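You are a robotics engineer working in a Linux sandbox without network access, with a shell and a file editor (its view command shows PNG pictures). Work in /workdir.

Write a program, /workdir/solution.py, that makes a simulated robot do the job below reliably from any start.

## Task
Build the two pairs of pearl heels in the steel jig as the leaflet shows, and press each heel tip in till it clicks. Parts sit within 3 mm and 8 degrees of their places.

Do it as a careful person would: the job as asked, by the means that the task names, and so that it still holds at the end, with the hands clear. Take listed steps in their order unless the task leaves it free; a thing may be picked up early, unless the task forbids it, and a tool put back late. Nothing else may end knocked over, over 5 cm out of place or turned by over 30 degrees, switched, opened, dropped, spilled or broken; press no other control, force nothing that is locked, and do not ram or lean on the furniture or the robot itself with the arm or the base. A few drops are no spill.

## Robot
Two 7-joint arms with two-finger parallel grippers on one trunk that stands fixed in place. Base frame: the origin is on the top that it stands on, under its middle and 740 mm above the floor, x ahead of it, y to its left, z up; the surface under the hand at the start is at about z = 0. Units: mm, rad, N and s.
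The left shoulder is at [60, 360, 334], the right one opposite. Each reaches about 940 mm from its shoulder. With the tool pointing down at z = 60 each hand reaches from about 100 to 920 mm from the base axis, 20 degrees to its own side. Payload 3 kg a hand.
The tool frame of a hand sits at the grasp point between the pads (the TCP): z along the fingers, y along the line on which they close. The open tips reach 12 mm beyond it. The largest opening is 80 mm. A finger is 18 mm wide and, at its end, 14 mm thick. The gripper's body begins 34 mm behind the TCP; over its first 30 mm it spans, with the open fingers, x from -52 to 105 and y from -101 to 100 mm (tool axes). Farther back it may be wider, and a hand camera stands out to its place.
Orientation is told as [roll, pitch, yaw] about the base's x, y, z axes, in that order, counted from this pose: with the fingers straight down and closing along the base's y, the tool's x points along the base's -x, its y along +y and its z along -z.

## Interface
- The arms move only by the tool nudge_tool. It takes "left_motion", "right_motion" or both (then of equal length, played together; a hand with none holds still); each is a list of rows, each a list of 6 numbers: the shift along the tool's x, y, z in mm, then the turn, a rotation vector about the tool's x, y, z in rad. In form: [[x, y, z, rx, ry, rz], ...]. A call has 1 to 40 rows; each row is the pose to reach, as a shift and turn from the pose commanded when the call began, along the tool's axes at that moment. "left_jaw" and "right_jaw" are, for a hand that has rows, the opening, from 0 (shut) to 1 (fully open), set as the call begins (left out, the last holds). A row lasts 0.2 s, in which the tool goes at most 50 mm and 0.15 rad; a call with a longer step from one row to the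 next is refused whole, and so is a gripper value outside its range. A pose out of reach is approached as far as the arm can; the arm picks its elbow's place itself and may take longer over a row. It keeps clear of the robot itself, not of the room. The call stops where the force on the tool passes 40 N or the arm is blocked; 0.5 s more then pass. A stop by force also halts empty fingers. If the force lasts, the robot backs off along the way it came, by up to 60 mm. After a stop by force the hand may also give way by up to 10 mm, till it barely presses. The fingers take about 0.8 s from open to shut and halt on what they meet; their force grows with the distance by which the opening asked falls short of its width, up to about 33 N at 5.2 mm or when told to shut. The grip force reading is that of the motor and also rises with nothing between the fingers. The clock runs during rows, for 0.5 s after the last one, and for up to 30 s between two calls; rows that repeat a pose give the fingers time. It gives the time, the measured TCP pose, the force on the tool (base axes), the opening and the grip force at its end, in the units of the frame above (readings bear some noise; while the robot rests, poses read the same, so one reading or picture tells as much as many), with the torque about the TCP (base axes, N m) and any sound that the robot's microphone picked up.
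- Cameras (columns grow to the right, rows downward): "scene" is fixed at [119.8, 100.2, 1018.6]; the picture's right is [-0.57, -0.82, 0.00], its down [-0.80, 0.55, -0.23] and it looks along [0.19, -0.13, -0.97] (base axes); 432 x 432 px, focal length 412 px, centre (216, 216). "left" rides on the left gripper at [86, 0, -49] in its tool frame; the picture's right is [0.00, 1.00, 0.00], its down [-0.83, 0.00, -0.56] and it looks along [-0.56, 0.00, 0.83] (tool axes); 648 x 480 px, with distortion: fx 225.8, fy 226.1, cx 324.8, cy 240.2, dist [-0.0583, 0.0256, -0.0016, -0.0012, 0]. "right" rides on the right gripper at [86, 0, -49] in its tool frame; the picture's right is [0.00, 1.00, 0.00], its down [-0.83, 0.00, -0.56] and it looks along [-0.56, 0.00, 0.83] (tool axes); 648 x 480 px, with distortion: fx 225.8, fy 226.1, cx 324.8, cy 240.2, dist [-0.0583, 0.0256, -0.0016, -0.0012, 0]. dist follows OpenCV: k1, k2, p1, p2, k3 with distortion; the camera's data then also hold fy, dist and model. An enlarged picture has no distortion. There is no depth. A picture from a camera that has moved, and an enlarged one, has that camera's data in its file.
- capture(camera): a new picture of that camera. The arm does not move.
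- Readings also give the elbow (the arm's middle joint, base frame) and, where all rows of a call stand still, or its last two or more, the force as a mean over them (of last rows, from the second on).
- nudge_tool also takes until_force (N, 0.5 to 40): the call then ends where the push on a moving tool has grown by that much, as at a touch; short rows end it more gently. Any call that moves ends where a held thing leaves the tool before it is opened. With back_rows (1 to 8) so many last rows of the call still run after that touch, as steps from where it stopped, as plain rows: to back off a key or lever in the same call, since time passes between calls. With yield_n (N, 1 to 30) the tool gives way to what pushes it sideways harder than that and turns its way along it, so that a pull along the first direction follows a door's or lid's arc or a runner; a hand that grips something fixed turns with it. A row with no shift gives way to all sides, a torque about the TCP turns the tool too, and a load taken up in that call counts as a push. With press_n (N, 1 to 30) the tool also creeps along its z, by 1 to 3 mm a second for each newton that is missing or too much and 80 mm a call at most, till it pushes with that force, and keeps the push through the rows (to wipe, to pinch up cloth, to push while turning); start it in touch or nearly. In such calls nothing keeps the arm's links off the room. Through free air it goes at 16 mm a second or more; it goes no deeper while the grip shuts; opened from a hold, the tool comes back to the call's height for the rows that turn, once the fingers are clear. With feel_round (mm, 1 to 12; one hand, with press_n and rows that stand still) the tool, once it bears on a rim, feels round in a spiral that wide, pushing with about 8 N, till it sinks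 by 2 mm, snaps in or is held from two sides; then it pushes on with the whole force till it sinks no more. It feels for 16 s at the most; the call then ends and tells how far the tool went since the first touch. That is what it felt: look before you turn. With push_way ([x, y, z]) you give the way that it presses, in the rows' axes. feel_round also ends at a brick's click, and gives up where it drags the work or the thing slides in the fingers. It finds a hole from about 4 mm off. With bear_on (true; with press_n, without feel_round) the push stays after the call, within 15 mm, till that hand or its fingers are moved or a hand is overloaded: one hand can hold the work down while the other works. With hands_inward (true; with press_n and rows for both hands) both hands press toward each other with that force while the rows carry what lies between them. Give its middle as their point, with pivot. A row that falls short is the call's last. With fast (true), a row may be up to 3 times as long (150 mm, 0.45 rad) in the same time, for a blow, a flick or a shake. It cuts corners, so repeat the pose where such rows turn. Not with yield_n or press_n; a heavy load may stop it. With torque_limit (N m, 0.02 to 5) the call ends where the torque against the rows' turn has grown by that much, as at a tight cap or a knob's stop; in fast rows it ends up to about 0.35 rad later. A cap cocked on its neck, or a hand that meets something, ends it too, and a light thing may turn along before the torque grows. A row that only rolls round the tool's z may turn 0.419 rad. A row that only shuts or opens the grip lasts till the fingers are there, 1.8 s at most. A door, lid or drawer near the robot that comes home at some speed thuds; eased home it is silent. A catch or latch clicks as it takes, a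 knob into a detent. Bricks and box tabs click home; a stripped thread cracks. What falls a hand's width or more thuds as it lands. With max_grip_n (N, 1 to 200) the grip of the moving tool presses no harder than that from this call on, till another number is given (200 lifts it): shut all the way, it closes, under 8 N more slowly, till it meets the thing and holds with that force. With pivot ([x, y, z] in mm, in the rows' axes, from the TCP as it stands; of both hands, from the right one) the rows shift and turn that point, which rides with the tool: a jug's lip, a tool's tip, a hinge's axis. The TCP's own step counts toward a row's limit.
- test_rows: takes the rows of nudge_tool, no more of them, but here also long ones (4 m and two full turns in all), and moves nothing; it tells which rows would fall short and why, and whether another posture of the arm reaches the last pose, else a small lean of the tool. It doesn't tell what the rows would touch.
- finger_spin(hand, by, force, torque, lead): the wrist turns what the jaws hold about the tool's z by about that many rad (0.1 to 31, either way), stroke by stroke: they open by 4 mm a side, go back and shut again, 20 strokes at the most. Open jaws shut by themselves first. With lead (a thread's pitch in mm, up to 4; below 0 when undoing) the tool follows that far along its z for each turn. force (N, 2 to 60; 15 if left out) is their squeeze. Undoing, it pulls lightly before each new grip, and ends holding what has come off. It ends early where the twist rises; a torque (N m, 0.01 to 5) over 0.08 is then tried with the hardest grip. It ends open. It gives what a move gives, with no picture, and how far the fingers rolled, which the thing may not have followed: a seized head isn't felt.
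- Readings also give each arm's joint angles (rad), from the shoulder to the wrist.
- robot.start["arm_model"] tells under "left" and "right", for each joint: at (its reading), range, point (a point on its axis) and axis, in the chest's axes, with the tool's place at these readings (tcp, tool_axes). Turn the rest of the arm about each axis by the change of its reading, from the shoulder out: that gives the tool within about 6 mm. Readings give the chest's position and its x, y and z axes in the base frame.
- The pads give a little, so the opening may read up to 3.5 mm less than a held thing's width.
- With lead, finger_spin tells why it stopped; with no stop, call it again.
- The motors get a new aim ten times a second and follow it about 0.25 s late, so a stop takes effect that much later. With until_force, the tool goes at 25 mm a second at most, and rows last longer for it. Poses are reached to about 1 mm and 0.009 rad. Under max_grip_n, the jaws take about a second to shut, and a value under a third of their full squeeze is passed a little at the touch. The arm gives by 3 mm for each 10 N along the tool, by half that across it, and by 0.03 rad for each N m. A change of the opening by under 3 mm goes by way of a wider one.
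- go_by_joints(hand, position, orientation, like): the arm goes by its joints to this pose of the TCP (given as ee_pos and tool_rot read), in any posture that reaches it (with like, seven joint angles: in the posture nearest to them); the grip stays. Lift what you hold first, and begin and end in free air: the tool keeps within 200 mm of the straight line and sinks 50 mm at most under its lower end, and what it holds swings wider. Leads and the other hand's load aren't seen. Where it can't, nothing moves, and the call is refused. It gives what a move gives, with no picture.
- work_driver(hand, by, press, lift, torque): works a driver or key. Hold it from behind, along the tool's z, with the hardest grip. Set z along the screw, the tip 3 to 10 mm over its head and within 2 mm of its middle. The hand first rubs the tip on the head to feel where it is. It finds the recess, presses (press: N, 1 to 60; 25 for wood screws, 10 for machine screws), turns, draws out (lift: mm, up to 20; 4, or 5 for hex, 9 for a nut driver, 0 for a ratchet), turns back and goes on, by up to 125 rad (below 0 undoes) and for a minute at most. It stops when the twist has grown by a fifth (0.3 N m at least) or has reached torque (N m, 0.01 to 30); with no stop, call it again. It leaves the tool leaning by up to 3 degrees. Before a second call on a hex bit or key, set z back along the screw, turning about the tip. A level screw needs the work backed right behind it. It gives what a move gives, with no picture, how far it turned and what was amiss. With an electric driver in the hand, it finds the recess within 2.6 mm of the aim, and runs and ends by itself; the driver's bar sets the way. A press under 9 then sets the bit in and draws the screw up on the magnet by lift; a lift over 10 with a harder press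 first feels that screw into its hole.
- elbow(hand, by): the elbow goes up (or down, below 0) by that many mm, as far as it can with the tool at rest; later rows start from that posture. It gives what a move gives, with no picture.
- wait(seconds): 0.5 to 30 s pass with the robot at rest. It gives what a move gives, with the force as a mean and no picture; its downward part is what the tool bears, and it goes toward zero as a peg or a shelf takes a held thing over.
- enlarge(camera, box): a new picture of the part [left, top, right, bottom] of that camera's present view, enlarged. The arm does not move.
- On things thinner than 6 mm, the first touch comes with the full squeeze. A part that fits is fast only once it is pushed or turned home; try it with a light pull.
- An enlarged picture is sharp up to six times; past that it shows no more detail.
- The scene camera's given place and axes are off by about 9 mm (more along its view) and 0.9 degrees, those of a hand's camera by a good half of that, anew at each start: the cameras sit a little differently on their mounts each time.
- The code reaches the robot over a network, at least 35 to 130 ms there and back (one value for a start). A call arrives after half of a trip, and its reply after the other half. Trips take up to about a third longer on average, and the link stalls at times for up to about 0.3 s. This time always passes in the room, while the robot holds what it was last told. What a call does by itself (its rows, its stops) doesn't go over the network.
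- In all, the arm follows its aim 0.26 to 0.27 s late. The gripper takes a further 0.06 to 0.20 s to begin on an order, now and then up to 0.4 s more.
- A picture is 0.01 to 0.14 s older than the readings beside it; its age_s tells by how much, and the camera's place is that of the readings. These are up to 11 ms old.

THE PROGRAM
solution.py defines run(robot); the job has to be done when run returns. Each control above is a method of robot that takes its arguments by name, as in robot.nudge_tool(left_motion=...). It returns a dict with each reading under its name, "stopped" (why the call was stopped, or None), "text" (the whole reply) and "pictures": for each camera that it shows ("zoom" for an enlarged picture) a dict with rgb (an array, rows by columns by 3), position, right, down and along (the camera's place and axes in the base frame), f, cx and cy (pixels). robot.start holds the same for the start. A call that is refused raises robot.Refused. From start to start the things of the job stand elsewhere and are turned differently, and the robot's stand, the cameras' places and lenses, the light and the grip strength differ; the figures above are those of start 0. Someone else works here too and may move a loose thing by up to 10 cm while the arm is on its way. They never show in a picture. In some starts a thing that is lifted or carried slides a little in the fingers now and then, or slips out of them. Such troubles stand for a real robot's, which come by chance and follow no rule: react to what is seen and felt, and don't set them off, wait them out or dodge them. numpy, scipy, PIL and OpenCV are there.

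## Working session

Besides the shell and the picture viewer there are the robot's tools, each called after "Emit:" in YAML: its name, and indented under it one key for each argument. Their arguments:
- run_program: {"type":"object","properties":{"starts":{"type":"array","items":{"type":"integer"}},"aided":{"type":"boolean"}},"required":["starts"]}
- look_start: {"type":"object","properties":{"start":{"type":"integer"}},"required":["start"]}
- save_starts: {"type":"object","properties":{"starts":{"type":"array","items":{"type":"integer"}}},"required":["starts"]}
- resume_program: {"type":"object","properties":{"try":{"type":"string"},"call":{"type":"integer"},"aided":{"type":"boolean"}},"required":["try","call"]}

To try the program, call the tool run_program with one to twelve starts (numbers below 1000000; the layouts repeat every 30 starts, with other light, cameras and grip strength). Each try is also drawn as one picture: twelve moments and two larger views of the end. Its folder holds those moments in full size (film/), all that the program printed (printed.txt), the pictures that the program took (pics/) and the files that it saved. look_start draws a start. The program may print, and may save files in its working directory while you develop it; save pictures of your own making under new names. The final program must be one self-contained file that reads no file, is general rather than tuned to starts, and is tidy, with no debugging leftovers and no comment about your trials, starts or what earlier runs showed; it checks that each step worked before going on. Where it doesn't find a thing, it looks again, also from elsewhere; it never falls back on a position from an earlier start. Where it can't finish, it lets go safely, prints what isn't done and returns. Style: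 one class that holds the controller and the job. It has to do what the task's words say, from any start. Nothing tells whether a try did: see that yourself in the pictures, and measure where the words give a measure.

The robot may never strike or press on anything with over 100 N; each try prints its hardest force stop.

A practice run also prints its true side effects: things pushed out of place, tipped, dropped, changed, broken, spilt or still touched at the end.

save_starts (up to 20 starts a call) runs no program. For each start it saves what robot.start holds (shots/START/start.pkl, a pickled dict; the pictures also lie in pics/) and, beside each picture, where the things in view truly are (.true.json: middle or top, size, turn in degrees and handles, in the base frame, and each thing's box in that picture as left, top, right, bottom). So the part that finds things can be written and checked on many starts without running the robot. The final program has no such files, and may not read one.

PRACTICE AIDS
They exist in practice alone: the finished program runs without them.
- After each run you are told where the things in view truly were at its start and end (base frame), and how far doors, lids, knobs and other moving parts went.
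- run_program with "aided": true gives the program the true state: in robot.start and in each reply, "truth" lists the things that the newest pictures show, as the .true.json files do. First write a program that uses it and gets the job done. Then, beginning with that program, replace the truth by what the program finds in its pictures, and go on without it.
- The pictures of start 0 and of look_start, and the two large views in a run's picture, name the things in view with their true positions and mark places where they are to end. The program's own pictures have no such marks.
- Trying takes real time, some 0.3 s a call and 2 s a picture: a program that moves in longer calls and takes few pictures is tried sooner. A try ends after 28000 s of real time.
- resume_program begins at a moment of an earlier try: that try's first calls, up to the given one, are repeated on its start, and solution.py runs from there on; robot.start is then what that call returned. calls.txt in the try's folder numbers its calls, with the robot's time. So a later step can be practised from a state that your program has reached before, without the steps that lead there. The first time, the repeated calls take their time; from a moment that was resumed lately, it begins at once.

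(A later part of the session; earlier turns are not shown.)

```bash
cd /workdir && cat src/80_place.py
```

```text
    # ------------------------------------------------------------ putting in place

    def study_load(self, hand):
        """Measure how the held thing sits in the fingers."""
        thing, tool = self.held, self.tool(hand)
        expected = tool @ thing.grip
        point = carry(tool, np.array([(45, 0, 8)]))[0] if thing.kind == 'keeper' else middle_of(thing.kind, expected)
        view = self.look(hand, point, 60 if thing.kind == 'keeper' else VIEW_RADIUS[thing.kind])
        lean = (0.02 if thing.kind in ('block', 'tip') else 0.1, 0.1)
        slides = [shifted(expected, UP * slide) for slide in (0, -3, -6)]
        spin = 0 if shows_turn(view, thing.kind, expected) else 0.002
        pose, share = refine(view, MODELS[thing.kind], slides, held_near(expected, (3, 1, 3), lean, spin, tool[:3, 1]))
        grip = inverse(tool) @ pose
        log('load', thing.kind, 'share %.2f' % share, grip[:3, 3], 'd', (grip - thing.grip)[:3, 3], 'turn', turn_vector(grip[:3, :3] @ thing.grip[:3, :3].T) * 1000)
        view.fits = [(thing.kind, pose)]
        if share < 0.35:
            thing.grip_known = False
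            raise Setback(f'the {thing.kind} does not sit in the fingers as it should')
        thing.grip = grip

    def study_seat(self, hand, step):
        """Where the step's part has to go, as the hand's camera sees the jig, or the keeper and the tube."""
        target = self.target(step)
        if step.kind == 'keeper':
            return target
        kind, base = ('jig', self.jig) if step.kind == 'block' else ('keeper', self.steps[4].thing.pose)
        view = self.look(hand, self.jig[:3, 3] + self.jig[:3, 1] * step.y + UP * (POCKET_RIM if kind == 'jig' else 60), 75)
        pose, share = refine(view, MODELS[kind], base, held_near(base, 1, 0.001, 0.002), (2,) + FINE)
        error = (pose - base)[:3, 3] * (share > 0.35)
        view.fits = [(kind, pose)]
        log('base', kind, 'share %.2f' % share, error)
        if step.kind == 'block':
            return shifted(target, error)
        block = shifted(self.steps[POCKET_YS.index(step.y)].thing.pose, error)
        model = model_above('block', TUBE_TOP - 0.5 - min(step.entry, 15) * (step.kind != 'tip'))
        pose, share = refine(view, model, block, held_near(block, (1, 1, 0.02), 0.0002, 0.001), FINE)
        log('seat', 'share %.2f' % share, (pose - block)[:3, 3])
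        view.fits.append(('block', pose))
        return shifted(target, error + (pose - block)[:3, 3] * (share > 0.4))

    def insert(self, hand, step, tool):
        """Lower the held thing into its seat, trying lightly round about where it meets the rim. Tells whether it is in."""
        key = carry(self.held.grip, UP[None] * lowest_point(step.kind))[0]
        inside, through = max(step.entry - 1.9, step.entry / 2), max(step.entry - 5, -1)

        def offset(pose):
            return (self.tool(hand) - pose)[:3] @ np.r_[key, 1]

        aim = self.approach(hand, tool, UP, step.entry + np.array([11, 8, 5, 2.5]), key)
        for count in range(PECKS):
            aside = 0.3 * np.sqrt(count) * np.array([np.cos(2.4 * count), np.sin(2.4 * count), 0])
            heights = np.r_[step.entry + 2.5, np.arange(step.entry + 2.5, through, -1.2), through]
            self.nudge(hand, [shifted(aim, aside + UP * height) for height in heights], until_force=4 + count / 5)
            log('peck', step.kind, count, offset(tool) - UP * step.entry)
            if offset(tool)[2] < inside:
                break
            aim = shifted(aim, (aside - offset(tool)) * (1, 1, 0) / (count + 4))
        else:
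            self.nudge(hand, [self.aim[hand]] * 2, press_n=6, feel_round=2, push_way=(-UP @ self.aim[hand][:3, :3]).tolist())
            self.aim[hand] = self.tool(hand)
            if offset(tool)[2] > inside or np.linalg.norm(offset(tool)[:2]) > 3:
                return False
        play = {'block': 0.8, 'tip': 7.0}.get(step.kind, 2.5)
        for force in (7, 12):
            if offset(tool)[2] > play:
                self.glide(hand, shifted(self.aim[hand], -UP * (offset(tool)[2] + 1)), 2.5, until_force=force)
        log('in', offset(tool))
        return -3 < offset(tool)[2] < play + 1.5

    def put(self, step):
        """Bring the held thing to its place and let go."""
        hand, thing = self.hand, self.held
        for studied in (False, True):
            plan = self.best_placing(hand, step, thing, thing.grip, self.joints(hand))
            if not np.isfinite(plan.cost):
                raise Setback(f'the {step.kind} cannot be put in as it is held')
            self.hover(hand, plan)
            if not studied:
                self.study_load(hand)

        def tool_for(target):
            if step.kind in ('block', 'keeper'):
                return max(placings(step.kind, target, thing.grip), key=lambda tool: tool[:3, 1] @ plan.tool[:3, 1])
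            return spun_toward(target, (plan.tool @ thing.grip)[:3, 1]) @ inverse(thing.grip)

        for _ in range(2):
            if self.glide(hand, shifted(tool_for(self.target(step)), UP * (step.entry + 15)), 5, until_force=8):
                raise Setback(f'the way down for the {step.kind} is not free')
            self.study_load(hand)
            if self.insert(hand, step, tool_for(self.study_seat(hand, step))):
                self.held = None
                self.forget([thing])
                self.set_fingers(hand, width_of(step.kind) + 9)
                self.glide(hand, shifted(self.aim[hand], UP * (100 if step.kind == 'keeper' else 45)), 12)
                return
        thing.grip_known = False
        raise Setback(f'the {step.kind} does not go in')

    def seen_in_place(self, hand, step):
        """Whether the hand's camera shows the step's part in its place; a tip may still stand proud."""
        target = self.target(step)
        view = self.look(hand, middle_of(step.kind, target), VIEW_RADIUS[step.kind] + 5)
        model = model_above('block', 3) if step.kind == 'block' else MODELS[step.kind]
        starts = [shifted(target, UP * rise) for rise in ((0, 3, 6) if step.kind in ('tip', 'keeper') else (0, 2))]
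        pose, share = refine(view, model, starts, held_near(target, (0.5, 0.5, 5), 0.05, 0.05))
        shift, lean = (pose - target)[:3, 3], angle_between(pose[:3, 2], UP)
        view.fits = [(step.kind, pose)]
        log('placed', step.kind, 'share %.2f' % share, shift, 'lean %.3f' % lean)
        return (share > 0.38 and np.linalg.norm(shift[:2]) < 2.8 and -2.8 < shift[2] < (8 if step.kind == 'tip' else 2.5)
                and lean < (0.035 if step.kind in ('block', 'keeper') else 0.12))

    def confirm(self, step, from_here):
        """Look whether the step's part is in its place, if need be from several sides, and note it there."""
        hand, target = self.hand, self.target(step)
        seen = from_here and self.seen_in_place(hand, step)
        self.rise(hand)
        for side in ((-0.7, 0.2, 1), (-0.2, -0.6, 1)):
            distance = 280 if step.kind == 'keeper' else 170
            seen = seen or (self.stand_over(hand, middle_of(step.kind, target), distance, side) and self.seen_in_place(hand, step))
        if seen:
            step.thing = Record(kind=step.kind, colour=step.colour, pose=target, placed=True, trust=1.0)
            self.forget(self.loose('keeper') if step.kind == 'keeper' else [])
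            self.things.append(step.thing)
        return seen

    def press(self, step):
        """Press a tip with the shut fingers till it clicks home."""
        hand = self.hand
        tools = self.target(step) @ frame(UP * (SHAPES['tip'].top + 12)) @ spins(12) @ frame(rotation=TOOL_DOWN)
        k = self.travel_to_best(hand, shifted(tools, UP * 45), self.postures(hand, tools)[1])
        if k is None:
            raise Setback('the tip cannot be reached')
        self.set_fingers(hand, 0)
        for force in (20, 28, 36):
            aim = self.approach(hand, tools[k], UP, (20, 15, 11))
            self.glide(hand, shifted(aim, -UP * 14), 1.2, until_force=force)
            clicked, rest = 'snap' in self.reading.get('heard', ''), (self.tool(hand) - tools[k])[2, 3]
            log('press', force, (self.tool(hand) - tools[k])[:3, 3], clicked)
            self.glide(hand, shifted(aim, UP * 22), 6)
            if -3 < rest < (2.5 if clicked else 1.2 * (force > 30)):
                step.done = True
                return self.rise(hand)
        raise Setback('the tip does not click home')
```

```bash
cd /workdir && cat src/70_pick.py src/90_job.py
```

```text
    # ------------------------------------------------------------ picking up

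    def target(self, step):
        """Where a step's part is to end: in the jig, or on the tube of the block that stands there."""
        pose = self.jig @ frame((0, step.y, step.height))
        if step.kind not in ('block', 'keeper'):
            pose[:2, 3] = self.steps[POCKET_YS.index(step.y)].thing.pose[:2, 3]
        return pose

    def crowding(self, tools, ways, opening, without):
        """A cost for tool poses where the hand has little room on its way in; infinite where it has none."""
        balls = np.vstack([HAND_BALLS + (0, 0, 0, 2.5), finger_balls(opening)])
        centres = carry(tools, balls[:, :3])
        ground = room_gaps([mat_solid(self.jig)], centres, balls[:, 3], 0, 2)
        solids = self.kit_solids(without) + surroundings(self.jig) + robot_feet(self.arms.values())
        path = centres + np.array([0, 12, 30, 60])[:, None, None, None] * np.reshape(ways, (-1, 1, 3))
        gaps = room_gaps(solids, path.reshape((-1,) + centres.shape[1:]), balls[:, 3], -40, 9).reshape(4, -1).min(0)
        return np.where((ground > 0.6) & (gaps > 1.2), 1.5 * (1 - gaps / 9) ** 2, np.inf)

    def best_placing(self, hand, step, thing, grip, near=None):
        """The best tool pose at which to put a held thing in its place, with its posture and cost."""
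        tools = placings(step.kind, self.target(step), grip)
        released = shifted(tools, UP * (PIN_LENGTH / 2 if step.kind == 'tip' else 0))
        costs = self.crowding(released, UP, width_of(step.kind) + 8, thing)
        joints, lift = np.zeros((len(tools), 7)), UP * (HOVER - step.height - lowest_point(step.kind))
        clear = np.isfinite(costs)
        if clear.any():
            joints[clear], effort = self.postures(hand, tools[clear], PARKED, lift)
            costs[clear] += effort + (0 if near is None else 0.2 * np.linalg.norm((joints[clear] - near) * JOINT_WEIGHTS, axis=1))
        k = costs.argmin()
        return Record(tool=tools[k], hover=shifted(tools[k], lift), joints=joints[k], cost=costs[k])

    def clear_grasps(self, thing, anyhow=False):
        """For each direction of the hand, the best grasp of a part that has room; cheapest first.

        anyhow: the grasp need not suit the part's place, so a pearl may be held by any two sides.
        """
        if thing.kind == 'keeper':
            plans = keeper_grasps(thing, self.jig)
            for plan in plans:
                plan.cost += self.crowding(plan.tool[None], way_up(plan.tool), plan.opening, thing)[0]
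            return sorted([plan for plan in plans if np.isfinite(plan.cost)], key=lambda plan: plan.cost)
        pose = frame(thing.pose[:3, 3]) if anyhow and thing.kind == 'pearl' else thing.pose
        waiting, best = grasps(thing.kind, pose, self.columns), {}
        while waiting:
            batch, waiting = waiting[:150], waiting[150:]
            tools = np.array([plan.tool for plan in batch])
            roomy, tight = (self.crowding(tools, way_up(tools), width_of(thing.kind) + play, thing) for play in (14, 6))
            for plan, wide, narrow in zip(batch, roomy, tight + 0.7):
                plan.cost, plan.opening = plan.cost + min(wide, narrow), width_of(thing.kind) + (14 if wide <= narrow else 6)
                if np.isfinite(plan.cost):
                    best[plan.lean, plan.spin] = min(best.get((plan.lean, plan.spin), plan), plan, key=lambda one: one.cost)
            waiting = [plan for plan in waiting if plan.cost + 0.2 < getattr(best.get((plan.lean, plan.spin)), 'cost', np.inf)]
        return sorted(best.values(), key=lambda plan: plan.cost)

    def best_grasp(self, hand, step, thing, plans):
        """Out of these grasps, the best for a hand that is to do the step, if one is given; None where none will do."""
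        best, placing_costs = Record(cost=np.inf), {}
        for first in range(0, len(plans), 48):
            batch = plans[first:first + 48]
            if batch[0].cost + 0.6 > best.cost:
                break
            tools = np.array([plan.tool for plan in batch])
            joints, effort = self.postures(hand, tools, PARKED, way_up(tools) * HOVER)
            costs = [plan.cost for plan in batch] + effort + 0.2 * np.linalg.norm((joints - self.joints(hand)) * JOINT_WEIGHTS, axis=1)
            for k in np.argsort(costs)[:12]:
                plan = batch[k]
                key = plan.lean, plan.spin if thing.kind in ('block', 'keeper') else 0
                if costs[k] < best.cost - 0.1 and key not in placing_costs:
                    placing_costs[key] = self.best_placing(hand, step, thing, inverse(plan.tool) @ thing.pose).cost if step else 0
                if costs[k] + placing_costs.get(key, np.inf) < best.cost:
                    best = Record(hand=hand, thing=thing, tool=plan.tool, hover=shifted(plan.tool, way_up(plan.tool) * HOVER),
                                  opening=plan.opening, joints=joints[k], cost=costs[k] + placing_costs[key])
        return best if np.isfinite(best.cost) else None

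    def hover(self, hand, plan):
        """Bring the tool over a planned pose, and make sure that the arm can go down to it."""
        near = abs(plan.joints - self.joints(hand)).max() < 0.35 and self.reaches(hand, [plan.hover])
        arrived = self.glide(hand, plan.hover) is None if near else self.travel(hand, plan.joints, plan.hover)
        if not (arrived and self.reaches(hand, [plan.tool])):
            self.barred[hand].append(plan.tool)
            raise Setback(f'the {hand} hand does not get there that way')

    def choose_grasp(self, things, step):
        """The best grasp of any of these things, preferring the hand that is at work."""
        plans = []
        choices = [(thing, self.clear_grasps(thing, step is None)) for thing in things]
        for hand in sorted(self.mat, key=lambda one: one != self.hand):
            for thing, clear in choices:
                extra = 1.0 * (hand != self.hand) + 20 * max(0.5 - thing.trust, 0) + 1.5 * thing.tries
                reach = max(np.linalg.norm(pose[:3, 3] - self.arms[hand].base) for pose in [thing.pose] + ([self.target(step)] if step else []))
                if clear and reach < 860 and all(plan.cost > clear[0].cost + extra + 0.6 for plan in plans):
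                    plan = self.best_grasp(hand, step, thing, clear)
                    if plan:
                        plan.cost += extra
                        plans.append(plan)
        return min(plans, key=lambda plan: plan.cost, default=None)

    def find_again(self, hand, known):
        """Measure a part anew from where the hand is."""
        thing = self.examine(hand, middle_of(known.kind, known.pose), 12, (known.kind,), known.supports)
        if thing is None or thing.trust < SURE:
            self.forget([known, thing])
            raise Setback(f'the {known.colour} {known.kind} is no longer there')
        return thing

    def take(self, things, step=None):
        """Pick up one of these parts, in a way that suits the step if one is given. Tells whether there was a way."""
        plan = self.choose_grasp(things, step)
        if plan is None:
            return False
        hand, known = plan.hand, plan.thing
        name = f'the {known.colour} {known.kind}'
        self.use(hand)
        self.hover(hand, plan)
        known.tries += 1
        middle = middle_of(known.kind, known.pose)
        self.scan(hand, middle, 130)
        thing = self.find_again(hand, known)
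        for _ in range(3):
            flat_side = unit(thing.pose[:3, :3] @ (-0.6, 0, 0.4) + 0.7 * UP)
            if step and not thing.turn_known and self.stand_over(hand, middle, 200, flat_side, spread=0.45):
                thing = self.find_again(hand, thing)
        plan = self.best_grasp(hand, step, thing, self.clear_grasps(thing, step is None))
        if plan is None or thing.colour != known.colour:
            raise Setback(f'{name} is not as it seemed')
        way = way_up(plan.tool)
        self.hover(hand, plan)
        if self.glide(hand, shifted(plan.tool, way * 45), 5, plan.opening, until_force=10):
            raise Setback(f'the way down to {name} is not free')
        before = middle_of(thing.kind, thing.pose)
        view = self.look(hand, before, VIEW_RADIUS[thing.kind])
        thing.pose = refit([thing.view, view], thing)
        view.fits = thing.view.fits = [(thing.kind, thing.pose)]
        log('take', thing.kind, thing.colour, 'trust %.2f sup %.2f' % (thing.trust, support(view, thing.kind, thing.pose, 0.8)), before, middle_of(thing.kind, thing.pose) - before, thing.pose[:3, 2], 'cost %.2f' % plan.cost, thing.turn_known)
        if support(view, thing.kind, thing.pose, 0.8) < 0.13:
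            self.forget([thing])
            raise Setback(f'{name} has moved')
        self.close_on(hand, shifted(plan.tool, middle_of(thing.kind, thing.pose) - before), way, width_of(thing.kind))
        self.lift(hand, thing, way)
        return True

    def close_on(self, hand, tool, way, width):
        """Go down to a grasp pose and shut the fingers on something of that width."""
        self.glide(hand, self.approach(hand, tool, way, (22, 14, 7)), 2, until_force=5)
        log('at', (self.tool(hand) - tool)[:3, 3])
        if np.linalg.norm(self.tool(hand)[:3, 3] - tool[:3, 3]) > 3:
            raise Setback('the fingers met something')
        opening = self.opening(hand)
        stopped = self.set_fingers(hand, 0)
        if stopped or self.reading[f'{hand}_finger_force'] < 5 or not -5.8 < self.opening(hand) - width < 2.5:
            self.set_fingers(hand, opening)
            raise Setback('the fingers missed')

    def lift(self, hand, thing, way):
        self.held, thing.grip = thing, inverse(self.tool(hand)) @ thing.pose
        thing.width, thing.grip_known, thing.setbacks = self.opening(hand), True, 0
        thing.grip[1, 3] -= middle_of(thing.kind, thing.grip)[1]
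        start = self.aim[hand]
        if self.nudge(hand, [shifted(start, way * rise) for rise in np.r_[2, 5, 10, np.linspace(18, HOVER, 7)]]):
            raise Setback(f'the {thing.kind} does not come free')

    def free_places(self, thing):
        """Tool poses at which a held part could be set down, and what speaks against each."""
        if thing.kind == 'keeper':
            tools = placings('keeper', self.jig @ frame((KEEPER_EDGE + 2, 0, SPACER_TOP + KEEPER_HALF[2])), thing.grip)
            return tools, np.zeros(len(tools))
        grid = np.array([(x, y, MAT_TOP) for x in range(-120, 101, 20) for y in range(-340, 341, 20)], float)
        spots = carry(self.jig, grid)
        room = room_gaps(self.kit_solids(), spots[:, None] + UP * 6, np.zeros(1), -100, 80)
        reach = np.min([abs(np.linalg.norm(spots - self.arms[hand].base, axis=1) - 480) for hand in self.mat], 0)
        costs = np.maximum(80 - room, 0) / 12 + np.linalg.norm(spots - self.tool(self.hand)[:3, 3], axis=1) / 400 + (abs(grid[:, 0]) + reach) / 200
        some = np.argsort(costs)[:48:3]
        tools = frame(spots[some])[:, None] @ resting_tools(thing.kind, thing.grip)
        return tools.reshape(-1, 4, 4), np.repeat(costs[some], tools.shape[1])

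    def set_down(self):
        """Put the held thing down where there is room, so that it can be taken anew."""
        hand, thing = self.hand, self.held
        tools, costs = self.free_places(thing)
        costs += self.crowding(tools, UP, width_of(thing.kind) + 9, thing)
        k = self.travel_to_best(hand, shifted(tools, UP * HOVER), costs + self.postures(hand, tools)[1])
        if k is None:
            raise Setback(f'there is no room to put the {thing.kind} down')
        if not self.glide(hand, shifted(tools[k], UP * 20), 5, until_force=8):
            self.glide(hand, shifted(tools[k], -UP * (3 if thing.grip_known else 15)), 1.5, until_force=4)
        self.held = None
        self.forget([thing])
        self.set_fingers(hand, self.opening(hand) + 10)
        self.rise(hand)
        if thing.kind != 'keeper':
            self.take_stock(tools[k][:3, 3])

    def best_drag(self, hand, thing):
        """The best way for a fingertip to draw a part along the ground, to where it has more room."""
        middle, mat = middle_of(thing.kind, thing.pose), [mat_solid(self.jig)]
        ground = ground_height(mat, middle[None])[0]
        shifts = spins(24)[:, :3, 0] * DRAG
        track = middle + shifts[:, None] * np.linspace(1 / 3, 1, 3)[:, None]
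        gaps = [room_gaps(self.kit_solids(thing), track[:, k:], np.zeros(3 - k), -100, 60) - radius_of(thing.kind) for k in (0, 2)]
        room = np.minimum(gaps[1] + 10, np.linalg.norm(track[:, 2:, :2] - self.columns[:, :2], axis=2).min(1) - 125)
        room[(gaps[0] < 0) | (ground_height(mat, track[:, 2]) != ground)] = -np.inf
        tools = fingertip_poses(np.r_[middle[:2], thing.pose[2, 3] + resting_height(thing.kind, -thing.pose[None, :3, 2])[0]])
        tools = tools[hull_gaps(tools, self.columns) > LEAST_GAP]
        best = Record(cost=np.inf)
        for way in np.argsort(-room)[:4 * bool(len(tools))]:
            ends = shifted(tools, shifts[way])
            costs = self.crowding(tools, UP, WIDE_OPEN, thing) + self.crowding(ends, UP, WIDE_OPEN, thing) + max(35 - room[way], 0) / 3
            clear = np.flatnonzero(np.isfinite(costs))
            if len(clear):
                joints, effort = self.postures(hand, tools[clear], PARKED, UP * HOVER)
                costs = costs[clear] + np.maximum(effort, self.postures(hand, ends[clear], PARKED, UP * HOVER)[1])
                if costs.min() < best.cost:
                    tool = tools[clear[costs.argmin()]]
                    best = Record(hand=hand, thing=thing, tool=tool, hover=shifted(tool, UP * HOVER), shift=shifts[way],
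                                  joints=joints[costs.argmin()], cost=costs.min())
        return best

    def drag(self, things):
        """Draw one of these parts out of its corner, with a fingertip pressed lightly on it."""
        plan = min((self.best_drag(hand, thing) for hand in self.mat for thing in things), key=lambda plan: plan.cost)
        if not np.isfinite(plan.cost):
            raise Setback(f'there is no way to take the {things[0].colour} {things[0].kind}')
        log('drag', plan.cost, plan.hand, plan.shift, plan.tool[:3, 2], plan.thing.pose[:3, 3], hull_gaps(plan.tool[None], self.columns))
        hand, known = plan.hand, plan.thing
        self.use(hand)
        self.hover(hand, plan)
        self.set_fingers(hand, WIDE_OPEN)
        thing = self.find_again(hand, known)
        tool = shifted(plan.tool, (middle_of(thing.kind, thing.pose) - middle_of(known.kind, known.pose)) * (1, 1, 0))
        self.forget([thing])
        if not self.glide(hand, shifted(tool, UP * 25), 5, until_force=8):
            self.glide(hand, shifted(self.approach(hand, tool, UP, (14, 8, 4)), -UP * 3), 1.2, until_force=3)
            down = (-UP @ self.aim[hand][:3, :3]).tolist()
            self.nudge(hand, [self.aim[hand]] * 4 + list(line_of_poses(self.aim[hand], shifted(self.aim[hand], plan.shift), 2)),
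                       press_n=4, push_way=down)
            self.aim[hand] = self.tool(hand)
        self.rise(hand)
        self.take_stock(thing.pose[:3, 3])

    def shift_part(self, things):
        """Move one of these parts to a free spot, or else a part that crowds them."""
        middles = np.array([middle_of(thing.kind, thing.pose) for thing in things])
        neighbours = [thing for thing in self.loose() if thing.kind in SHAPES
                      and 1 < np.linalg.norm(middles - middle_of(thing.kind, thing.pose), axis=1).min() < 90]
        if self.take(things) or self.take(neighbours):
            self.set_down()
        else:
            self.drag(things)

    def study_keeper(self, hand, keeper):
        """Measure the lying keeper's pose from where the hand is."""
        view = self.look(hand, keeper.pose[:3, 3], 130)
        found = fit_keeper(view, keeper.pose, keeper.pose, (3, 2) + FINE, 1.4)
        if found is None:
            raise Setback('the keeper has moved')
        keeper.pose = found.pose
        view.fits = [('keeper', found.pose)]
        log('keeper', (inverse(self.jig) @ found.pose)[:3, 3], turn_vector(found.pose[:3, :3] @ self.jig[:3, :3].T) * 1000, found.share)

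    def draw_keeper(self, hand, keeper, goal):
        """Bring the keeper to where a hand can take it across; it is pinched between its middle holes."""
        tools = keeper.pose @ frame(UP * max(9, MAT_TOP + 14 - keeper.pose[2, 3])) @ spins(2) @ frame(rotation=TOOL_DOWN)
        k = self.travel_to_best(hand, shifted(tools, UP * HOVER), self.crowding(tools, UP, 44, keeper))
        if k is None:
            raise Setback('the keeper cannot be reached')
        grip = inverse(tools[k]) @ keeper.pose
        self.set_fingers(hand, 44)
        self.study_keeper(hand, keeper)
        self.close_on(hand, keeper.pose @ inverse(grip), UP, KEEPER_WEB)
        gap = (keeper.pose - goal)[:3]
        if abs(gap[:, 3] / (30, 20, 2)).max() > 1 or angle_between(keeper.pose[:3, 2], UP) > 0.03 or abs(keeper.pose[:3, 1] @ goal[:3, 0]) > 0.02:
            self.lift(hand, keeper, UP)
            return self.set_down()
        for _ in range(2):
            self.glide(hand, shifted(self.aim[hand], (goal - self.tool(hand) @ grip)[:3, 3] * (1, 1, 0)), 3, until_force=15)
        keeper.pose = shifted(keeper.pose, (self.tool(hand) @ grip - keeper.pose)[:3, 3] * (1, 1, 0))
        self.set_fingers(hand, 44)
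        self.glide(hand, shifted(self.aim[hand], UP * HOVER), 12)
        self.study_keeper(hand, keeper)

    def fetch_keeper(self, step):
        """Take the keeper; or else clear the way for that by one move."""
        self.use(min(self.mat, key=lambda hand: abs(np.linalg.norm(self.jig[:3, 3] - self.arms[hand].base) - 450) - 100 * (hand == self.hand)))
        keeper = self.find_keeper(self.hand)
        self.scan(self.hand, keeper.pose[:3, 3], 200)
        plan = self.choose_grasp([keeper], step)
        if plan is None:
            goal = self.jig @ frame((KEEPER_EDGE, 0, SPACER_TOP + KEEPER_HALF[2]))
            balls = np.vstack([balls_of('keeper'), [(-x, 0, z, 10) for x in (38, 46) for z in (4, 18)]])
            in_the_way = [thing for thing in self.loose() if thing.kind in SHAPES
                          and room_gaps(solids_of(thing.kind, thing.pose), carry(goal[None], balls[:, :3]), balls[:, 3])[0] < 1]
            if in_the_way:
                return self.shift_part(in_the_way)
            self.draw_keeper(self.hand, keeper, goal)
            plan = self.choose_grasp(self.loose('keeper'), step)
        if plan:
            log('keeper plan', plan.cost, plan.opening, (inverse(self.jig) @ plan.tool)[:3, 3], plan.tool[:3, 2])
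            hand, grip = plan.hand, inverse(plan.tool) @ keeper.pose
            self.use(hand)
            self.hover(hand, plan)
            self.set_fingers(hand, plan.opening)
            self.study_keeper(hand, keeper)
            self.close_on(hand, keeper.pose @ inverse(grip), way_up(plan.tool), width_of('keeper'))
            self.lift(hand, keeper, way_up(plan.tool))

    def fetch(self, step):
        """Take a part for the step; or else move one so that it can be taken."""
        if step.kind == 'keeper':
            return self.fetch_keeper(step)
        if (step.kind, step.colour) in self.missing() and not self.loose(step.kind, step.colour):
            self.take_stock()
        things = self.loose(step.kind, step.colour)
        if not things:
            raise Setback(f'no {step.colour} {step.kind} is found')
        if not self.take(things, step) and not self.look_closer(things):
            self.shift_part(things)

    # ------------------------------------------------------------ the job

    def jig_guesses(self):
        """Where the jig seems to be: to the scene camera, as the arms stand and with both parked, then to the hands."""
        picture = self.reading['pictures']['scene']
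        yield spot_jig(make_view(picture, camera_pose(picture)))[1]
        for hand in HANDS:
            self.use(hand)
        picture = self.robot.capture(camera='scene')['pictures']['scene']
        yield spot_jig(make_view(picture, camera_pose(picture)))[1]
        for hand, y in zip(HANDS, (200, -200)):
            self.use(hand)
            if self.stand_over(hand, np.array([350, y, 0]), 480):
                yield spot_jig(self.look(hand, np.array([350, y, 0]), 450))[1]

    def get_ready(self):
        """Find the jig, calibrate the hands' cameras on it and take stock of the bench."""
        for self.jig in self.jig_guesses():
            for hand in HANDS:
                self.rise(hand, 380)
            for hand in HANDS[::-1 if self.jig[1, 3] > 0 else 1]:
                self.use(hand)
                self.calibrate(hand)
                log(hand, hand in self.mat, self.jig[:3, 3], turn_vector(self.jig[:3, :3]) * 1000)
            if self.mat:
                self.use(self.hand if self.hand in self.mat else next(iter(self.mat)))
                self.find_keeper(self.hand)
                return self.take_stock()
        raise Setback('the jig is not found')

    def attempt(self, step):
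        """Go on with a step from where it stands."""
        if self.held and (self.held.kind, self.held.colour) != (step.kind, step.colour):
            self.set_down()
        if step.thing is None and self.held is None:
            self.fetch(step)
            checkpoint(self, 'taken')
        if self.held:
            self.put(step)
            if not self.confirm(step, True):
                raise Setback(f'the {step.colour} {step.kind} is not seen in its place')
        if step.thing and step.kind == 'tip':
            self.press(step)
        step.done = step.thing is not None

    def recover(self, step):
        """After a setback: get the hand clear, put down what it holds badly, and look for whatever has gone astray."""
        hand, place = self.hand, self.tool(self.hand)[:3, 3]
        lost = self.held if self.opening(hand) < 2 else None
        if lost:
            self.forget([lost])
            self.held = None
        self.rise(hand)
        if self.held:
            self.held.setbacks += 1
            if self.held.setbacks > 1 or not self.held.grip_known:
                self.set_down()
            return
        if lost and step.thing is None and np.linalg.norm((place - self.target(step)[:3, 3])[:2]) < 60:
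            self.confirm(step, False)
        self.take_stock(place)

    def carry_out(self, step):
        """Work at a step till it is done; a setback is followed by a new attempt."""
        setback, self.barred = None, {hand: [] for hand in HANDS}
        for _ in range(ATTEMPTS):
            try:
                if setback:
                    self.recover(step)
                setback = None
                self.attempt(step)
            except (Setback, self.robot.Refused) as trouble:
                setback = trouble
                log('SETBACK', trouble)
                print(f'Setback: {trouble}.')
            if step.done:
                return
        raise Setback(f'the {step.colour} {step.kind} could not be put in')

    def stand_clear(self):
        """Put down whatever is held and park the arms."""
        try:
            if self.hand:
                self.rise(self.hand)
            if self.held:
                self.set_down()
            for hand in sorted(HANDS, key=lambda one: one == self.hand):
                self.use(hand)
        except (Setback, self.robot.Refused) as trouble:
            print(f'The hands are not quite clear: {trouble}.')

    def build(self):
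        try:
            self.get_ready()
            for step in self.steps:
                self.carry_out(step)
        except (Setback, self.robot.Refused) as trouble:
            print(f'Stopped: {trouble}.')
        self.stand_clear()
        left = [f'{step.colour} {step.kind}' for step in self.steps if not step.done]
        print(f'Not done: {", ".join(left)}.' if left else 'Both pairs of heels are built, and all four tips are pressed home.')


def run(robot):
    HeelBuilder(robot).build()
```

```bash
cd /workdir && cat src/50_core.py src/60_find.py
```

```text
class Setback(Exception):
    """A step did not work as planned."""


class HeelBuilder:
    """Controls both arms and does the job."""

    def __init__(self, robot):
        self.robot, self.reading = robot, robot.start
        chest = frame(self.reading['chest position'], np.transpose(self.reading['chest axes']))
        self.arms = {hand: make_arm(self.reading['arm_model'][hand], chest) for hand in HANDS}
        self.columns = np.vstack([np.c_[arm.centre, arm.radius][arm.link == 0] for arm in self.arms.values()])
        self.aim = {hand: self.tool(hand) for hand in HANDS}
        self.lens = {hand: self.reading['pictures'][hand] for hand in HANDS}
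        self.mount = {hand: inverse(self.tool(hand)) @ camera_pose(self.lens[hand]) for hand in HANDS}
        self.mat = {}
        self.jig = None
        self.things = []
        self.blemishes = []
        self.barred = {hand: [] for hand in HANDS}
        self.held = None
        self.hand = None
        self.steps = leaflet_steps()

    # ------------------------------------------------------------ readings and moves

    def tool(self, hand):
        return frame(self.reading[f'{hand}_ee_pos'], tool_axes(*self.reading[f'{hand}_tool_rot']))

    def joints(self, hand):
        return np.array(self.reading[f'{hand}_joint angles'], float)

    def opening(self, hand):
        return float(self.reading[f'{hand}_width'])

    def rows(self, hand, poses):
        steps = inverse(self.aim[hand]) @ poses
        return np.c_[steps[:, :3, 3], turn_vector(steps[:, :3, :3])].tolist()

    def note(self, hand, reading, aim):
        """Take in the reply to a move. Returns why it stopped early, or None."""
        self.reading = reading
        self.aim[hand] = self.tool(hand) if reading['stopped'] else aim
        if self.held and abs(self.opening(self.hand) - self.held.width) > 3:
            self.held.width, self.held.grip_known = self.opening(self.hand), False
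            raise Setback(f'the {self.held.kind} has slipped')
        return reading['stopped']

    def nudge(self, hand, poses, opening=None, **options):
        """Run the tool through the poses. Returns why it stopped early, or None."""
        if opening is not None:
            options[f'{hand}_jaw'] = float(np.clip(opening / WIDE_OPEN, 0, 1))
        for first in range(0, len(poses), 40):
            chunk = np.array(poses[first:first + 40])
            if self.note(hand, self.robot.nudge_tool(**{f'{hand}_motion': self.rows(hand, chunk)}, **options), chunk[-1]):
                return self.reading['stopped']
        return None

    def glide(self, hand, goal, stride=25.0, opening=None, **options):
        """Move the tool in a straight line, `stride` mm a row."""
        return self.nudge(hand, line_of_poses(self.aim[hand], goal, stride), opening, **options)

    def approach(self, hand, tool, way, distances, key=(0, 0, 0)):
        """Close in on a pose in short steps. Returns the aim for it that makes up for the arm's error at a key point."""
        errors = []
        for distance in distances:
            aim = shifted(tool, -np.mean(errors, 0)) if errors else tool
            if self.glide(hand, shifted(aim, way * distance), 2.5 if errors else 5, until_force=8):
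                break
            errors.append((self.tool(hand) - self.aim[hand])[:3] @ np.r_[key, 1])
        if not errors:
            raise Setback('the hand met something on its way down')
        return shifted(tool, -np.mean(errors[-3:], 0))

    def rise(self, hand, height=150.0):
        """Draw the hand up to that height, out of whatever it is in. Empty fingers then open, out of the camera's way."""
        start, way = self.aim[hand], way_up(self.aim[hand])
        length = (height - start[2, 3]) / way[2]
        if length > 1:
            self.nudge(hand, [shifted(start, way * min(rise, length)) for rise in np.r_[3, 8, np.arange(16, length + 20, 20)]])
        if not self.held and self.opening(hand) < WIDE_OPEN - 5:
            self.set_fingers(hand, WIDE_OPEN)

    def set_fingers(self, hand, opening):
        return self.nudge(hand, [self.aim[hand]], opening)

    def reaches(self, hand, poses):
        """Whether the arm could follow straight lines through these poses."""
        reply = self.robot.test_rows(**{f'{hand}_motion': self.rows(hand, np.array(poses))})
        return f'{hand} hand would fall short' not in reply['text']

    # ------------------------------------------------------------ postures and routes

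    def kit_solids(self, without=None):
        things = [thing for thing in self.things if thing is not without and thing is not self.held]
        return fixtures(self.jig) + [solid for thing in things for solid in solids_of(thing.kind, thing.pose)]

    def solids(self):
        return self.kit_solids() + surroundings(self.jig)

    def robot_gaps(self, hand, joints, other_joints=None):
        """For each posture, the smallest gap of the arm to itself, the trunk and the other arm."""
        other = HANDS[hand == 'left']
        centres, radii, links = robot_balls(self.arms[hand], joints)
        others, other_radii, _ = robot_balls(self.arms[other], self.joints(other) if other_joints is None else other_joints)
        fixed, fixed_radii = np.vstack([others[0], TRUNK_BALLS[:, :3]]), np.r_[other_radii, TRUNK_BALLS[:, 3]]
        return np.minimum(ball_gaps(centres[:, links >= 2], radii[links >= 2], fixed, fixed_radii),
                          ball_gaps(centres[:, links >= 6], radii[links >= 6], centres[:, links <= 2], radii[links <= 2]))

    def hand_gaps(self, tools, opening, grip=None):
        """For each tool pose, the smallest gap of the hand and its load to the room and to wherever parts may lie."""
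        balls = np.vstack([HAND_BALLS, finger_balls(opening)])
        if self.held:
            load = balls_of(self.held.kind)
            balls = np.vstack([balls, np.c_[carry(self.held.grip, load[:, :3]), load[:, 3]]])
        bench = box(self.jig, (-400, -540, 0), (200, 540, 70))
        return room_gaps(self.solids() + [bench], carry(tools, balls[:, :3]), balls[:, 3])

    def arm_gaps(self, hand, joints):
        arm = self.arms[hand]
        return room_gaps(self.solids(), arm_balls(arm, joints)[0][:, arm.link >= 3], arm.radius[arm.link >= 3])

    def postures(self, hand, tools, other_joints=None, lift=None):
        """The best joint angles for each tool pose, and their cost; it is infinite where none is clear.

        With `lift`, the angles are those of the pose shifted by it, and both poses have to be clear.
        """
        arm, count = self.arms[hand], len(tools)
        best, costs = np.zeros((count, 7)), np.full(count, np.inf)
        stages = [tools] if lift is None else [tools, shifted(tools, lift)]
        for swivel in (0.0, 0.8, -0.8):
            left = np.flatnonzero((costs > 0.4) & (np.linalg.norm(tools[:, :3, 3] - WRIST * tools[:, :3, 2] - arm.points[1], axis=1) < 800))
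            if not len(left):
                break
            joints, cost = joint_seeds(arm, tools[left], swivel), 0
            for stage in stages:
                joints, solved = solve_joints(arm, stage[left], joints)
                gaps = np.minimum(self.robot_gaps(hand, joints, other_joints), self.arm_gaps(hand, joints) - 15)
                cost = np.maximum(cost, np.where(solved & (gaps > LEAST_GAP), strain(arm, joints) + 6 * np.maximum(1 - gaps / 40, 0) ** 2, np.inf))
            better = cost < costs[left]
            best[left[better]], costs[left[better]] = joints[better], cost[better]
        for pose in self.barred[hand]:
            alike = np.einsum('nij,ij->n', tools[:, :3, :3], pose[:3, :3]) > 1 + 2 * np.cos(0.4)
            near = np.linalg.norm(tools[:, :3, 3] - pose[:3, 3], axis=1) < 45
            costs[near] += np.where(alike[near], np.inf, 0.8)
        return best, costs

    def route(self, hand, goal):
        """Postures that lead to the goal's by clear, straight moves of the joints; None where there is no way."""
        arm, start, opening = self.arms[hand], self.joints(hand), self.opening(hand)

        def gaps(joints):
            room = np.minimum(self.hand_gaps(tool_pose(arm, joints), opening), self.arm_gaps(hand, joints))
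            return np.c_[room, self.robot_gaps(hand, joints)]

        wanted = np.minimum(gaps(np.array([start, goal])).min(0) - 3, (25, 20))
        nodes = np.array([start, goal])
        if (gaps(joint_line(arm, start, goal)) < wanted).any():
            vias = via_postures(arm, start, goal)
            nodes = np.vstack([nodes, vias[(gaps(vias) > wanted + 5).all(1)]])
        spans = np.linalg.norm((nodes[:, None] - nodes) * JOINT_WEIGHTS, axis=2) + 0.3
        queue, came_from, checks = [(0.0, 0.0, 0, 0)], {}, 0
        while queue and checks < 400:
            _, cost, node, parent = heapq.heappop(queue)
            if node in came_from:
                continue
            checks += 1
            if node and len(nodes) > 2 and (gaps(joint_line(arm, nodes[parent], nodes[node])) < wanted).any():
                continue
            came_from[node] = parent
            if node == 1:
                path = [1]
                while path[0]:
                    path.insert(0, came_from[path[0]])
                return [joints for a, b in zip(path, path[1:]) for joints in short_legs(arm, nodes[a], nodes[b])]
            for other in set(range(len(nodes))) - set(came_from):
                total = cost + spans[node, other]
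                heapq.heappush(queue, (total + 1.5 * spans[other, 1], total, other, node))
        return None

    def swing_to(self, hand, joints, pose):
        """Move the joints straight to a posture with that tool pose. Tells whether the arm got there.

        Near the other arm such a move may be refused; the tool is then led along the same way.
        """
        angles = Rotation.from_matrix(pose[:3, :3] @ TOOL_DOWN).as_euler('xyz')
        try:
            reading = self.robot.go_by_joints(hand=hand, position=pose[:3, 3].tolist(), orientation=angles.tolist(),
                                              like=joints.tolist())
            return self.note(hand, reading, pose) is None
        except self.robot.Refused:
            arm = self.arms[hand]
            marks = [self.aim[hand], *tool_pose(arm, np.linspace(self.joints(hand), joints, 9)[1:-1]), pose]
            if not self.reaches(hand, marks[1:]):
                return False
            stopped = self.nudge(hand, np.vstack([line_of_poses(a, b, 25) for a, b in zip(marks, marks[1:])]))
            log('led', stopped, (self.tool(hand) - pose)[:3, 3], self.joints(hand) - joints)
            return not stopped and np.linalg.norm((self.tool(hand) - pose)[:3, 3]) < 6

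    def travel(self, hand, joints, goal=None):
        """Go through free air to a posture; `goal` is the exact tool pose wanted there. Tells whether it got there."""
        legs = self.route(hand, joints)
        if legs is None:
            return False
        poses = tool_pose(self.arms[hand], np.array(legs))
        if goal is not None:
            poses[-1] = goal
        return all(self.swing_to(hand, leg, pose) for leg, pose in zip(legs, poses))

    def travel_to_best(self, hand, tools, costs):
        """Go to the cheapest of these tool poses that can be reached. Returns its index, or None."""
        joints, effort = self.postures(hand, tools)
        costs = costs + effort + 0.15 * np.linalg.norm((joints - self.joints(hand)) * JOINT_WEIGHTS, axis=1)
        costs[self.hand_gaps(tools, self.opening(hand)) < 15] = np.inf
        for k in np.argsort(costs)[:5]:
            if np.isfinite(costs[k]):
                if self.travel(hand, joints[k], tools[k]):
                    return k
                self.barred[hand].append(tools[k])
        return None

    def use(self, hand):
        """Make way for a hand: park the other arm, high and leaning back."""
        other = HANDS[hand == 'left']
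        if abs(self.joints(other) - PARKED).max() > 0.3 and not self.travel(other, PARKED):
            raise Setback(f'the {other} arm cannot be parked')
        self.hand = hand

    # ------------------------------------------------------------ sight

    def look(self, hand, point, radius):
        """An enlarged picture of the hand's camera that shows `radius` mm round a point."""
        lens, tool = self.lens[hand], self.tool(hand)
        rows, columns = lens['rgb'].shape[:2]
        local = carry(inverse(tool @ self.mount[hand]), np.array([point], float))[0]
        slope = local[:2] / max(local[2], 10)
        square = min(slope @ slope, 2.0)
        middle = (lens['cx'], lens['cy']) + lens['f'] * slope * (1 + lens['dist'][0] * square + lens['dist'][1] * square ** 2)
        half = np.array([columns, rows]) * np.clip(lens['f'] * radius * np.sqrt(1 + square) / max(local[2], 10) / rows, 1 / 12, 0.45)
        middle = np.clip(middle, half, (columns, rows) - half)
        picture = self.robot.enlarge(camera=hand, box=np.r_[middle - half, middle + half].astype(int).tolist())['pictures']['zoom']
        return make_view(picture, tool @ self.mount[hand], tool, self.opening(hand))

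    def stand_over(self, hand, point, distance, side=UP, yaw=None, spread=0.35):
        """Bring the hand's camera to that distance from a point, on the given side of it or near that side."""
        sides = sphere_directions(400)
        sides = np.vstack([unit(side), sides[angle_between(sides, side) < spread]])
        yaws = np.arange(12) * np.pi / 6 if yaw is None else yaw + np.array([0, -0.3, 0.3])
        tools = np.array([viewing_pose(self.mount[hand], point, one * distance, angle) for one in sides for angle in yaws])
        costs = np.repeat(3 * angle_between(sides, side), len(yaws)) + 0.8 * angle_between(tools[:, :3, 2], -UP) ** 2
        return self.travel_to_best(hand, tools, costs) is not None

    def calibrate(self, hand):
        """Find how the hand's camera sits on the tool, and the jig's exact pose."""
        heading = np.arctan2(*(self.jig[:3, 3] - self.arms[hand].base)[1::-1])
        views, seen_at = [], []
        for y, yaw, side in CALIBRATION_VIEWS:
            point = carry(self.jig, np.array([(0, y, POCKET_RIM)]))[0]
            if self.stand_over(hand, point, 200, turn(UP * heading) @ side, heading + yaw, 0.3):
                view = self.look(hand, point * 0.4 + (self.jig[:3, 3] + UP * POCKET_RIM) * 0.6, 125)
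                pose = locate_jig(view)
                if pose is not None:
                    views.append(view)
                    seen_at.append(pose)
        if len(views) >= 3:
            mount, jig, quality = calibrate(views, *rough_calibration(views, seen_at, self.mount[hand]), (2.5, 1.5, 0.8, 0.5, 0.4))
            log('calibrate', hand, len(views), quality, mount[:3, 3])
            if quality > 0.6:
                self.mount[hand], self.jig, self.mat[hand] = mount, jig, mat_colour(views)

    # ------------------------------------------------------------ keeping track of the loose things

    def loose(self, kind=None, colour=None):
        return [thing for thing in self.things if not thing.placed and thing is not self.held
                and kind in (None, thing.kind) and colour in (None, thing.colour)]

    def forget(self, things):
        self.things = [thing for thing in self.things if not any(thing is other for other in things)]

    def examine(self, hand, point, radius, kinds=tuple(SHAPES), supports=None):
        """Look closely for a part round a point and note it. Returns it, with the picture as its view, or None."""
        supports = supports or [mat_solid(self.jig)]
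        view = self.look(hand, point, radius + 22 + 12 * (kinds == ('block',)))
        fixed = fixtures(self.jig) + robot_feet(self.arms.values()) + [
            solid for thing in self.things if thing.placed or thing.kind == 'keeper' for solid in solids_of(thing.kind, thing.pose)]
        found = identify(view, point, radius, kinds, supports, fixed)
        if found is None:
            return None
        middle = middle_of(found.kind, found.pose)
        rivals = [thing for thing in self.loose() if thing.kind in SHAPES and np.linalg.norm(
            (middle_of(thing.kind, thing.pose) - middle)[:2]) < 17]
        if any(thing.kind != found.kind and thing.merit > found.merit and support(view, thing.kind, thing.pose, 0.5) > 0.4 for thing in rivals):
            return None
        self.forget(rivals)
        found.turn_known = shows_turn(view, found.kind, found.pose)
        for thing in rivals:
            unmoved = thing.kind == found.kind and np.linalg.norm(thing.pose[:3, 3] - found.pose[:3, 3]) < 3
            if unmoved and thing.turn_known and not shows_turn(view, thing.kind, thing.pose):
                found.pose, found.turn_known = spun_toward(found.pose, thing.pose[:3, 1]), True
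        found.colour, found.placed, found.view = colour_of(view, found, self.mat[hand]), False, view
        found.supports, found.tries = supports, max([thing.tries for thing in rivals], default=0)
        found.range = np.linalg.norm(view.pose[:3, 3] - middle)
        self.things.append(found)
        return found

    def look_closer(self, things):
        """Measure from near by those of the parts that have been seen only from afar. Tells whether there were any."""
        distant = [thing for thing in things if thing.range > 240]
        for thing in distant:
            middle, thing.range = middle_of(thing.kind, thing.pose), 0
            if self.stand_over(self.hand, middle, 190, (0.3, 0, 1), spread=0.8):
                self.scan(self.hand, middle, 110)
                self.forget([] if self.examine(self.hand, middle, 12, (thing.kind,), thing.supports) else [thing])
        return bool(distant)

    def scan(self, hand, point, radius):
        """Bring the list of loose parts up to date round a point."""
        view = self.look(hand, point, radius)
        standing = robot_feet(self.arms.values())
        for thing in self.loose():
            middle = middle_of(thing.kind, thing.pose)
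            corners = middle + np.array([(20, 0, 0), (-20, 0, 0), (0, 20, 0), (0, -20, 0)])
            if thing.kind in SHAPES and unhidden(view, corners).all() and support(view, thing.kind, thing.pose, 0.8) < 0.3:
                column, row = project(view, middle).astype(int)
                if not outline_mask(view, self.kit_solids(thing) + standing, 10)[row, column]:
                    self.forget([thing])
        examined = []
        for pixel in busy_spots(view, self.jig, self.kit_solids() + standing):
            spot = on_level(view, pixel, 15)
            if abs(spot - point)[:2].max() > radius or any(np.linalg.norm(spot - other) < 12 for other in self.blemishes):
                continue
            if not outline_mask(view, examined, 5)[pixel[1], pixel[0]]:
                found = self.examine(hand, spot, 26)
                if found:
                    examined += solids_of(found.kind, found.pose)
                else:
                    self.blemishes.append(spot)

    def missing(self):
        """The kinds and colours of which the kit has more than are accounted for."""
        sure = [(thing.kind, thing.colour) for thing in self.things if thing.trust > SURE]
        return [sort for sort, count in KIT.items() if sure.count(sort) < count]

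    def survey(self, hand, side=UP, near=None):
        """Scan the bench, field by field, till the kit is complete; first round the point `near`."""
        self.blemishes = []
        fields = carry(self.jig, np.array([(x, y, 10.0) for k, y in enumerate((-337, -112, 112, 337)) for x in (-190, 55)[::1 - 2 * (k % 2)]]))
        if near is not None:
            near = np.r_[near[:2], 10.0]
            fields = np.vstack([near, fields[np.argsort(np.linalg.norm(fields - near, axis=1))]])
        for point in fields:
            if self.missing() and self.stand_over(hand, point, 340, side):
                self.scan(hand, point, 160)

    def search_tops(self, hand, side):
        """Look for missing parts on top of the jig, the keeper and the rack, where a scan takes no notice of them."""
        base, nest, rack = fixtures(self.jig)[:3]
        keepers = [solids_of('keeper', thing.pose)[0] for thing in self.things if thing.kind == 'keeper']
        for top in [base, rack] + [solids_of('keeper', thing.pose)[0] for thing in self.loose('keeper')]:
            supports = [mat_solid(self.jig), base, nest, rack] + keepers
            if self.missing() and self.stand_over(hand, top.pose[:3, 3], 300, side):
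                ys = np.linspace(20 - top.half[1], top.half[1] - 20, int(top.half[1] / 24))
                for point in carry(top.pose, np.outer(ys, (0, 1, 0))):
                    kinds = tuple({kind for kind, _ in self.missing()})
                    point[2] = ground_height(supports, point[None])[0] + 8
                    found = kinds and self.examine(hand, point, np.hypot(top.half[0], 26), kinds, supports)
                    if found and found.trust < SURE:
                        self.forget([found])

    def take_stock(self, near=None):
        """Look over the bench till the kit is complete, if need be from several sides and with both hands."""
        hands = sorted(self.mat, key=lambda hand: hand != self.hand)
        for count, side in enumerate(SURVEY_SIDES):
            if not self.missing():
                return
            if count:
                self.forget([thing for kind, _ in self.missing() for thing in self.loose(kind)])
            self.use(hands[count % len(hands)])
            self.survey(self.hand, side, near)
            self.search_tops(self.hand, side)

    def find_keeper(self, hand):
        for side in ((-0.3, 0, 1), (-0.2, 0.5, 1), (-0.2, -0.5, 1)):
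            point = carry(self.jig, np.array([(90, 0, 25.0)]))[0]
            if self.stand_over(hand, point, 360, side):
                found = locate_keeper(self.look(hand, point, 230), self.jig)
                if found:
                    self.forget(self.loose('keeper'))
                    found.colour, found.placed, found.trust, found.tries = 'blue', False, 1.0, 0
                    self.things.append(found)
                    return found
        raise Setback('the keeper is not found')
```

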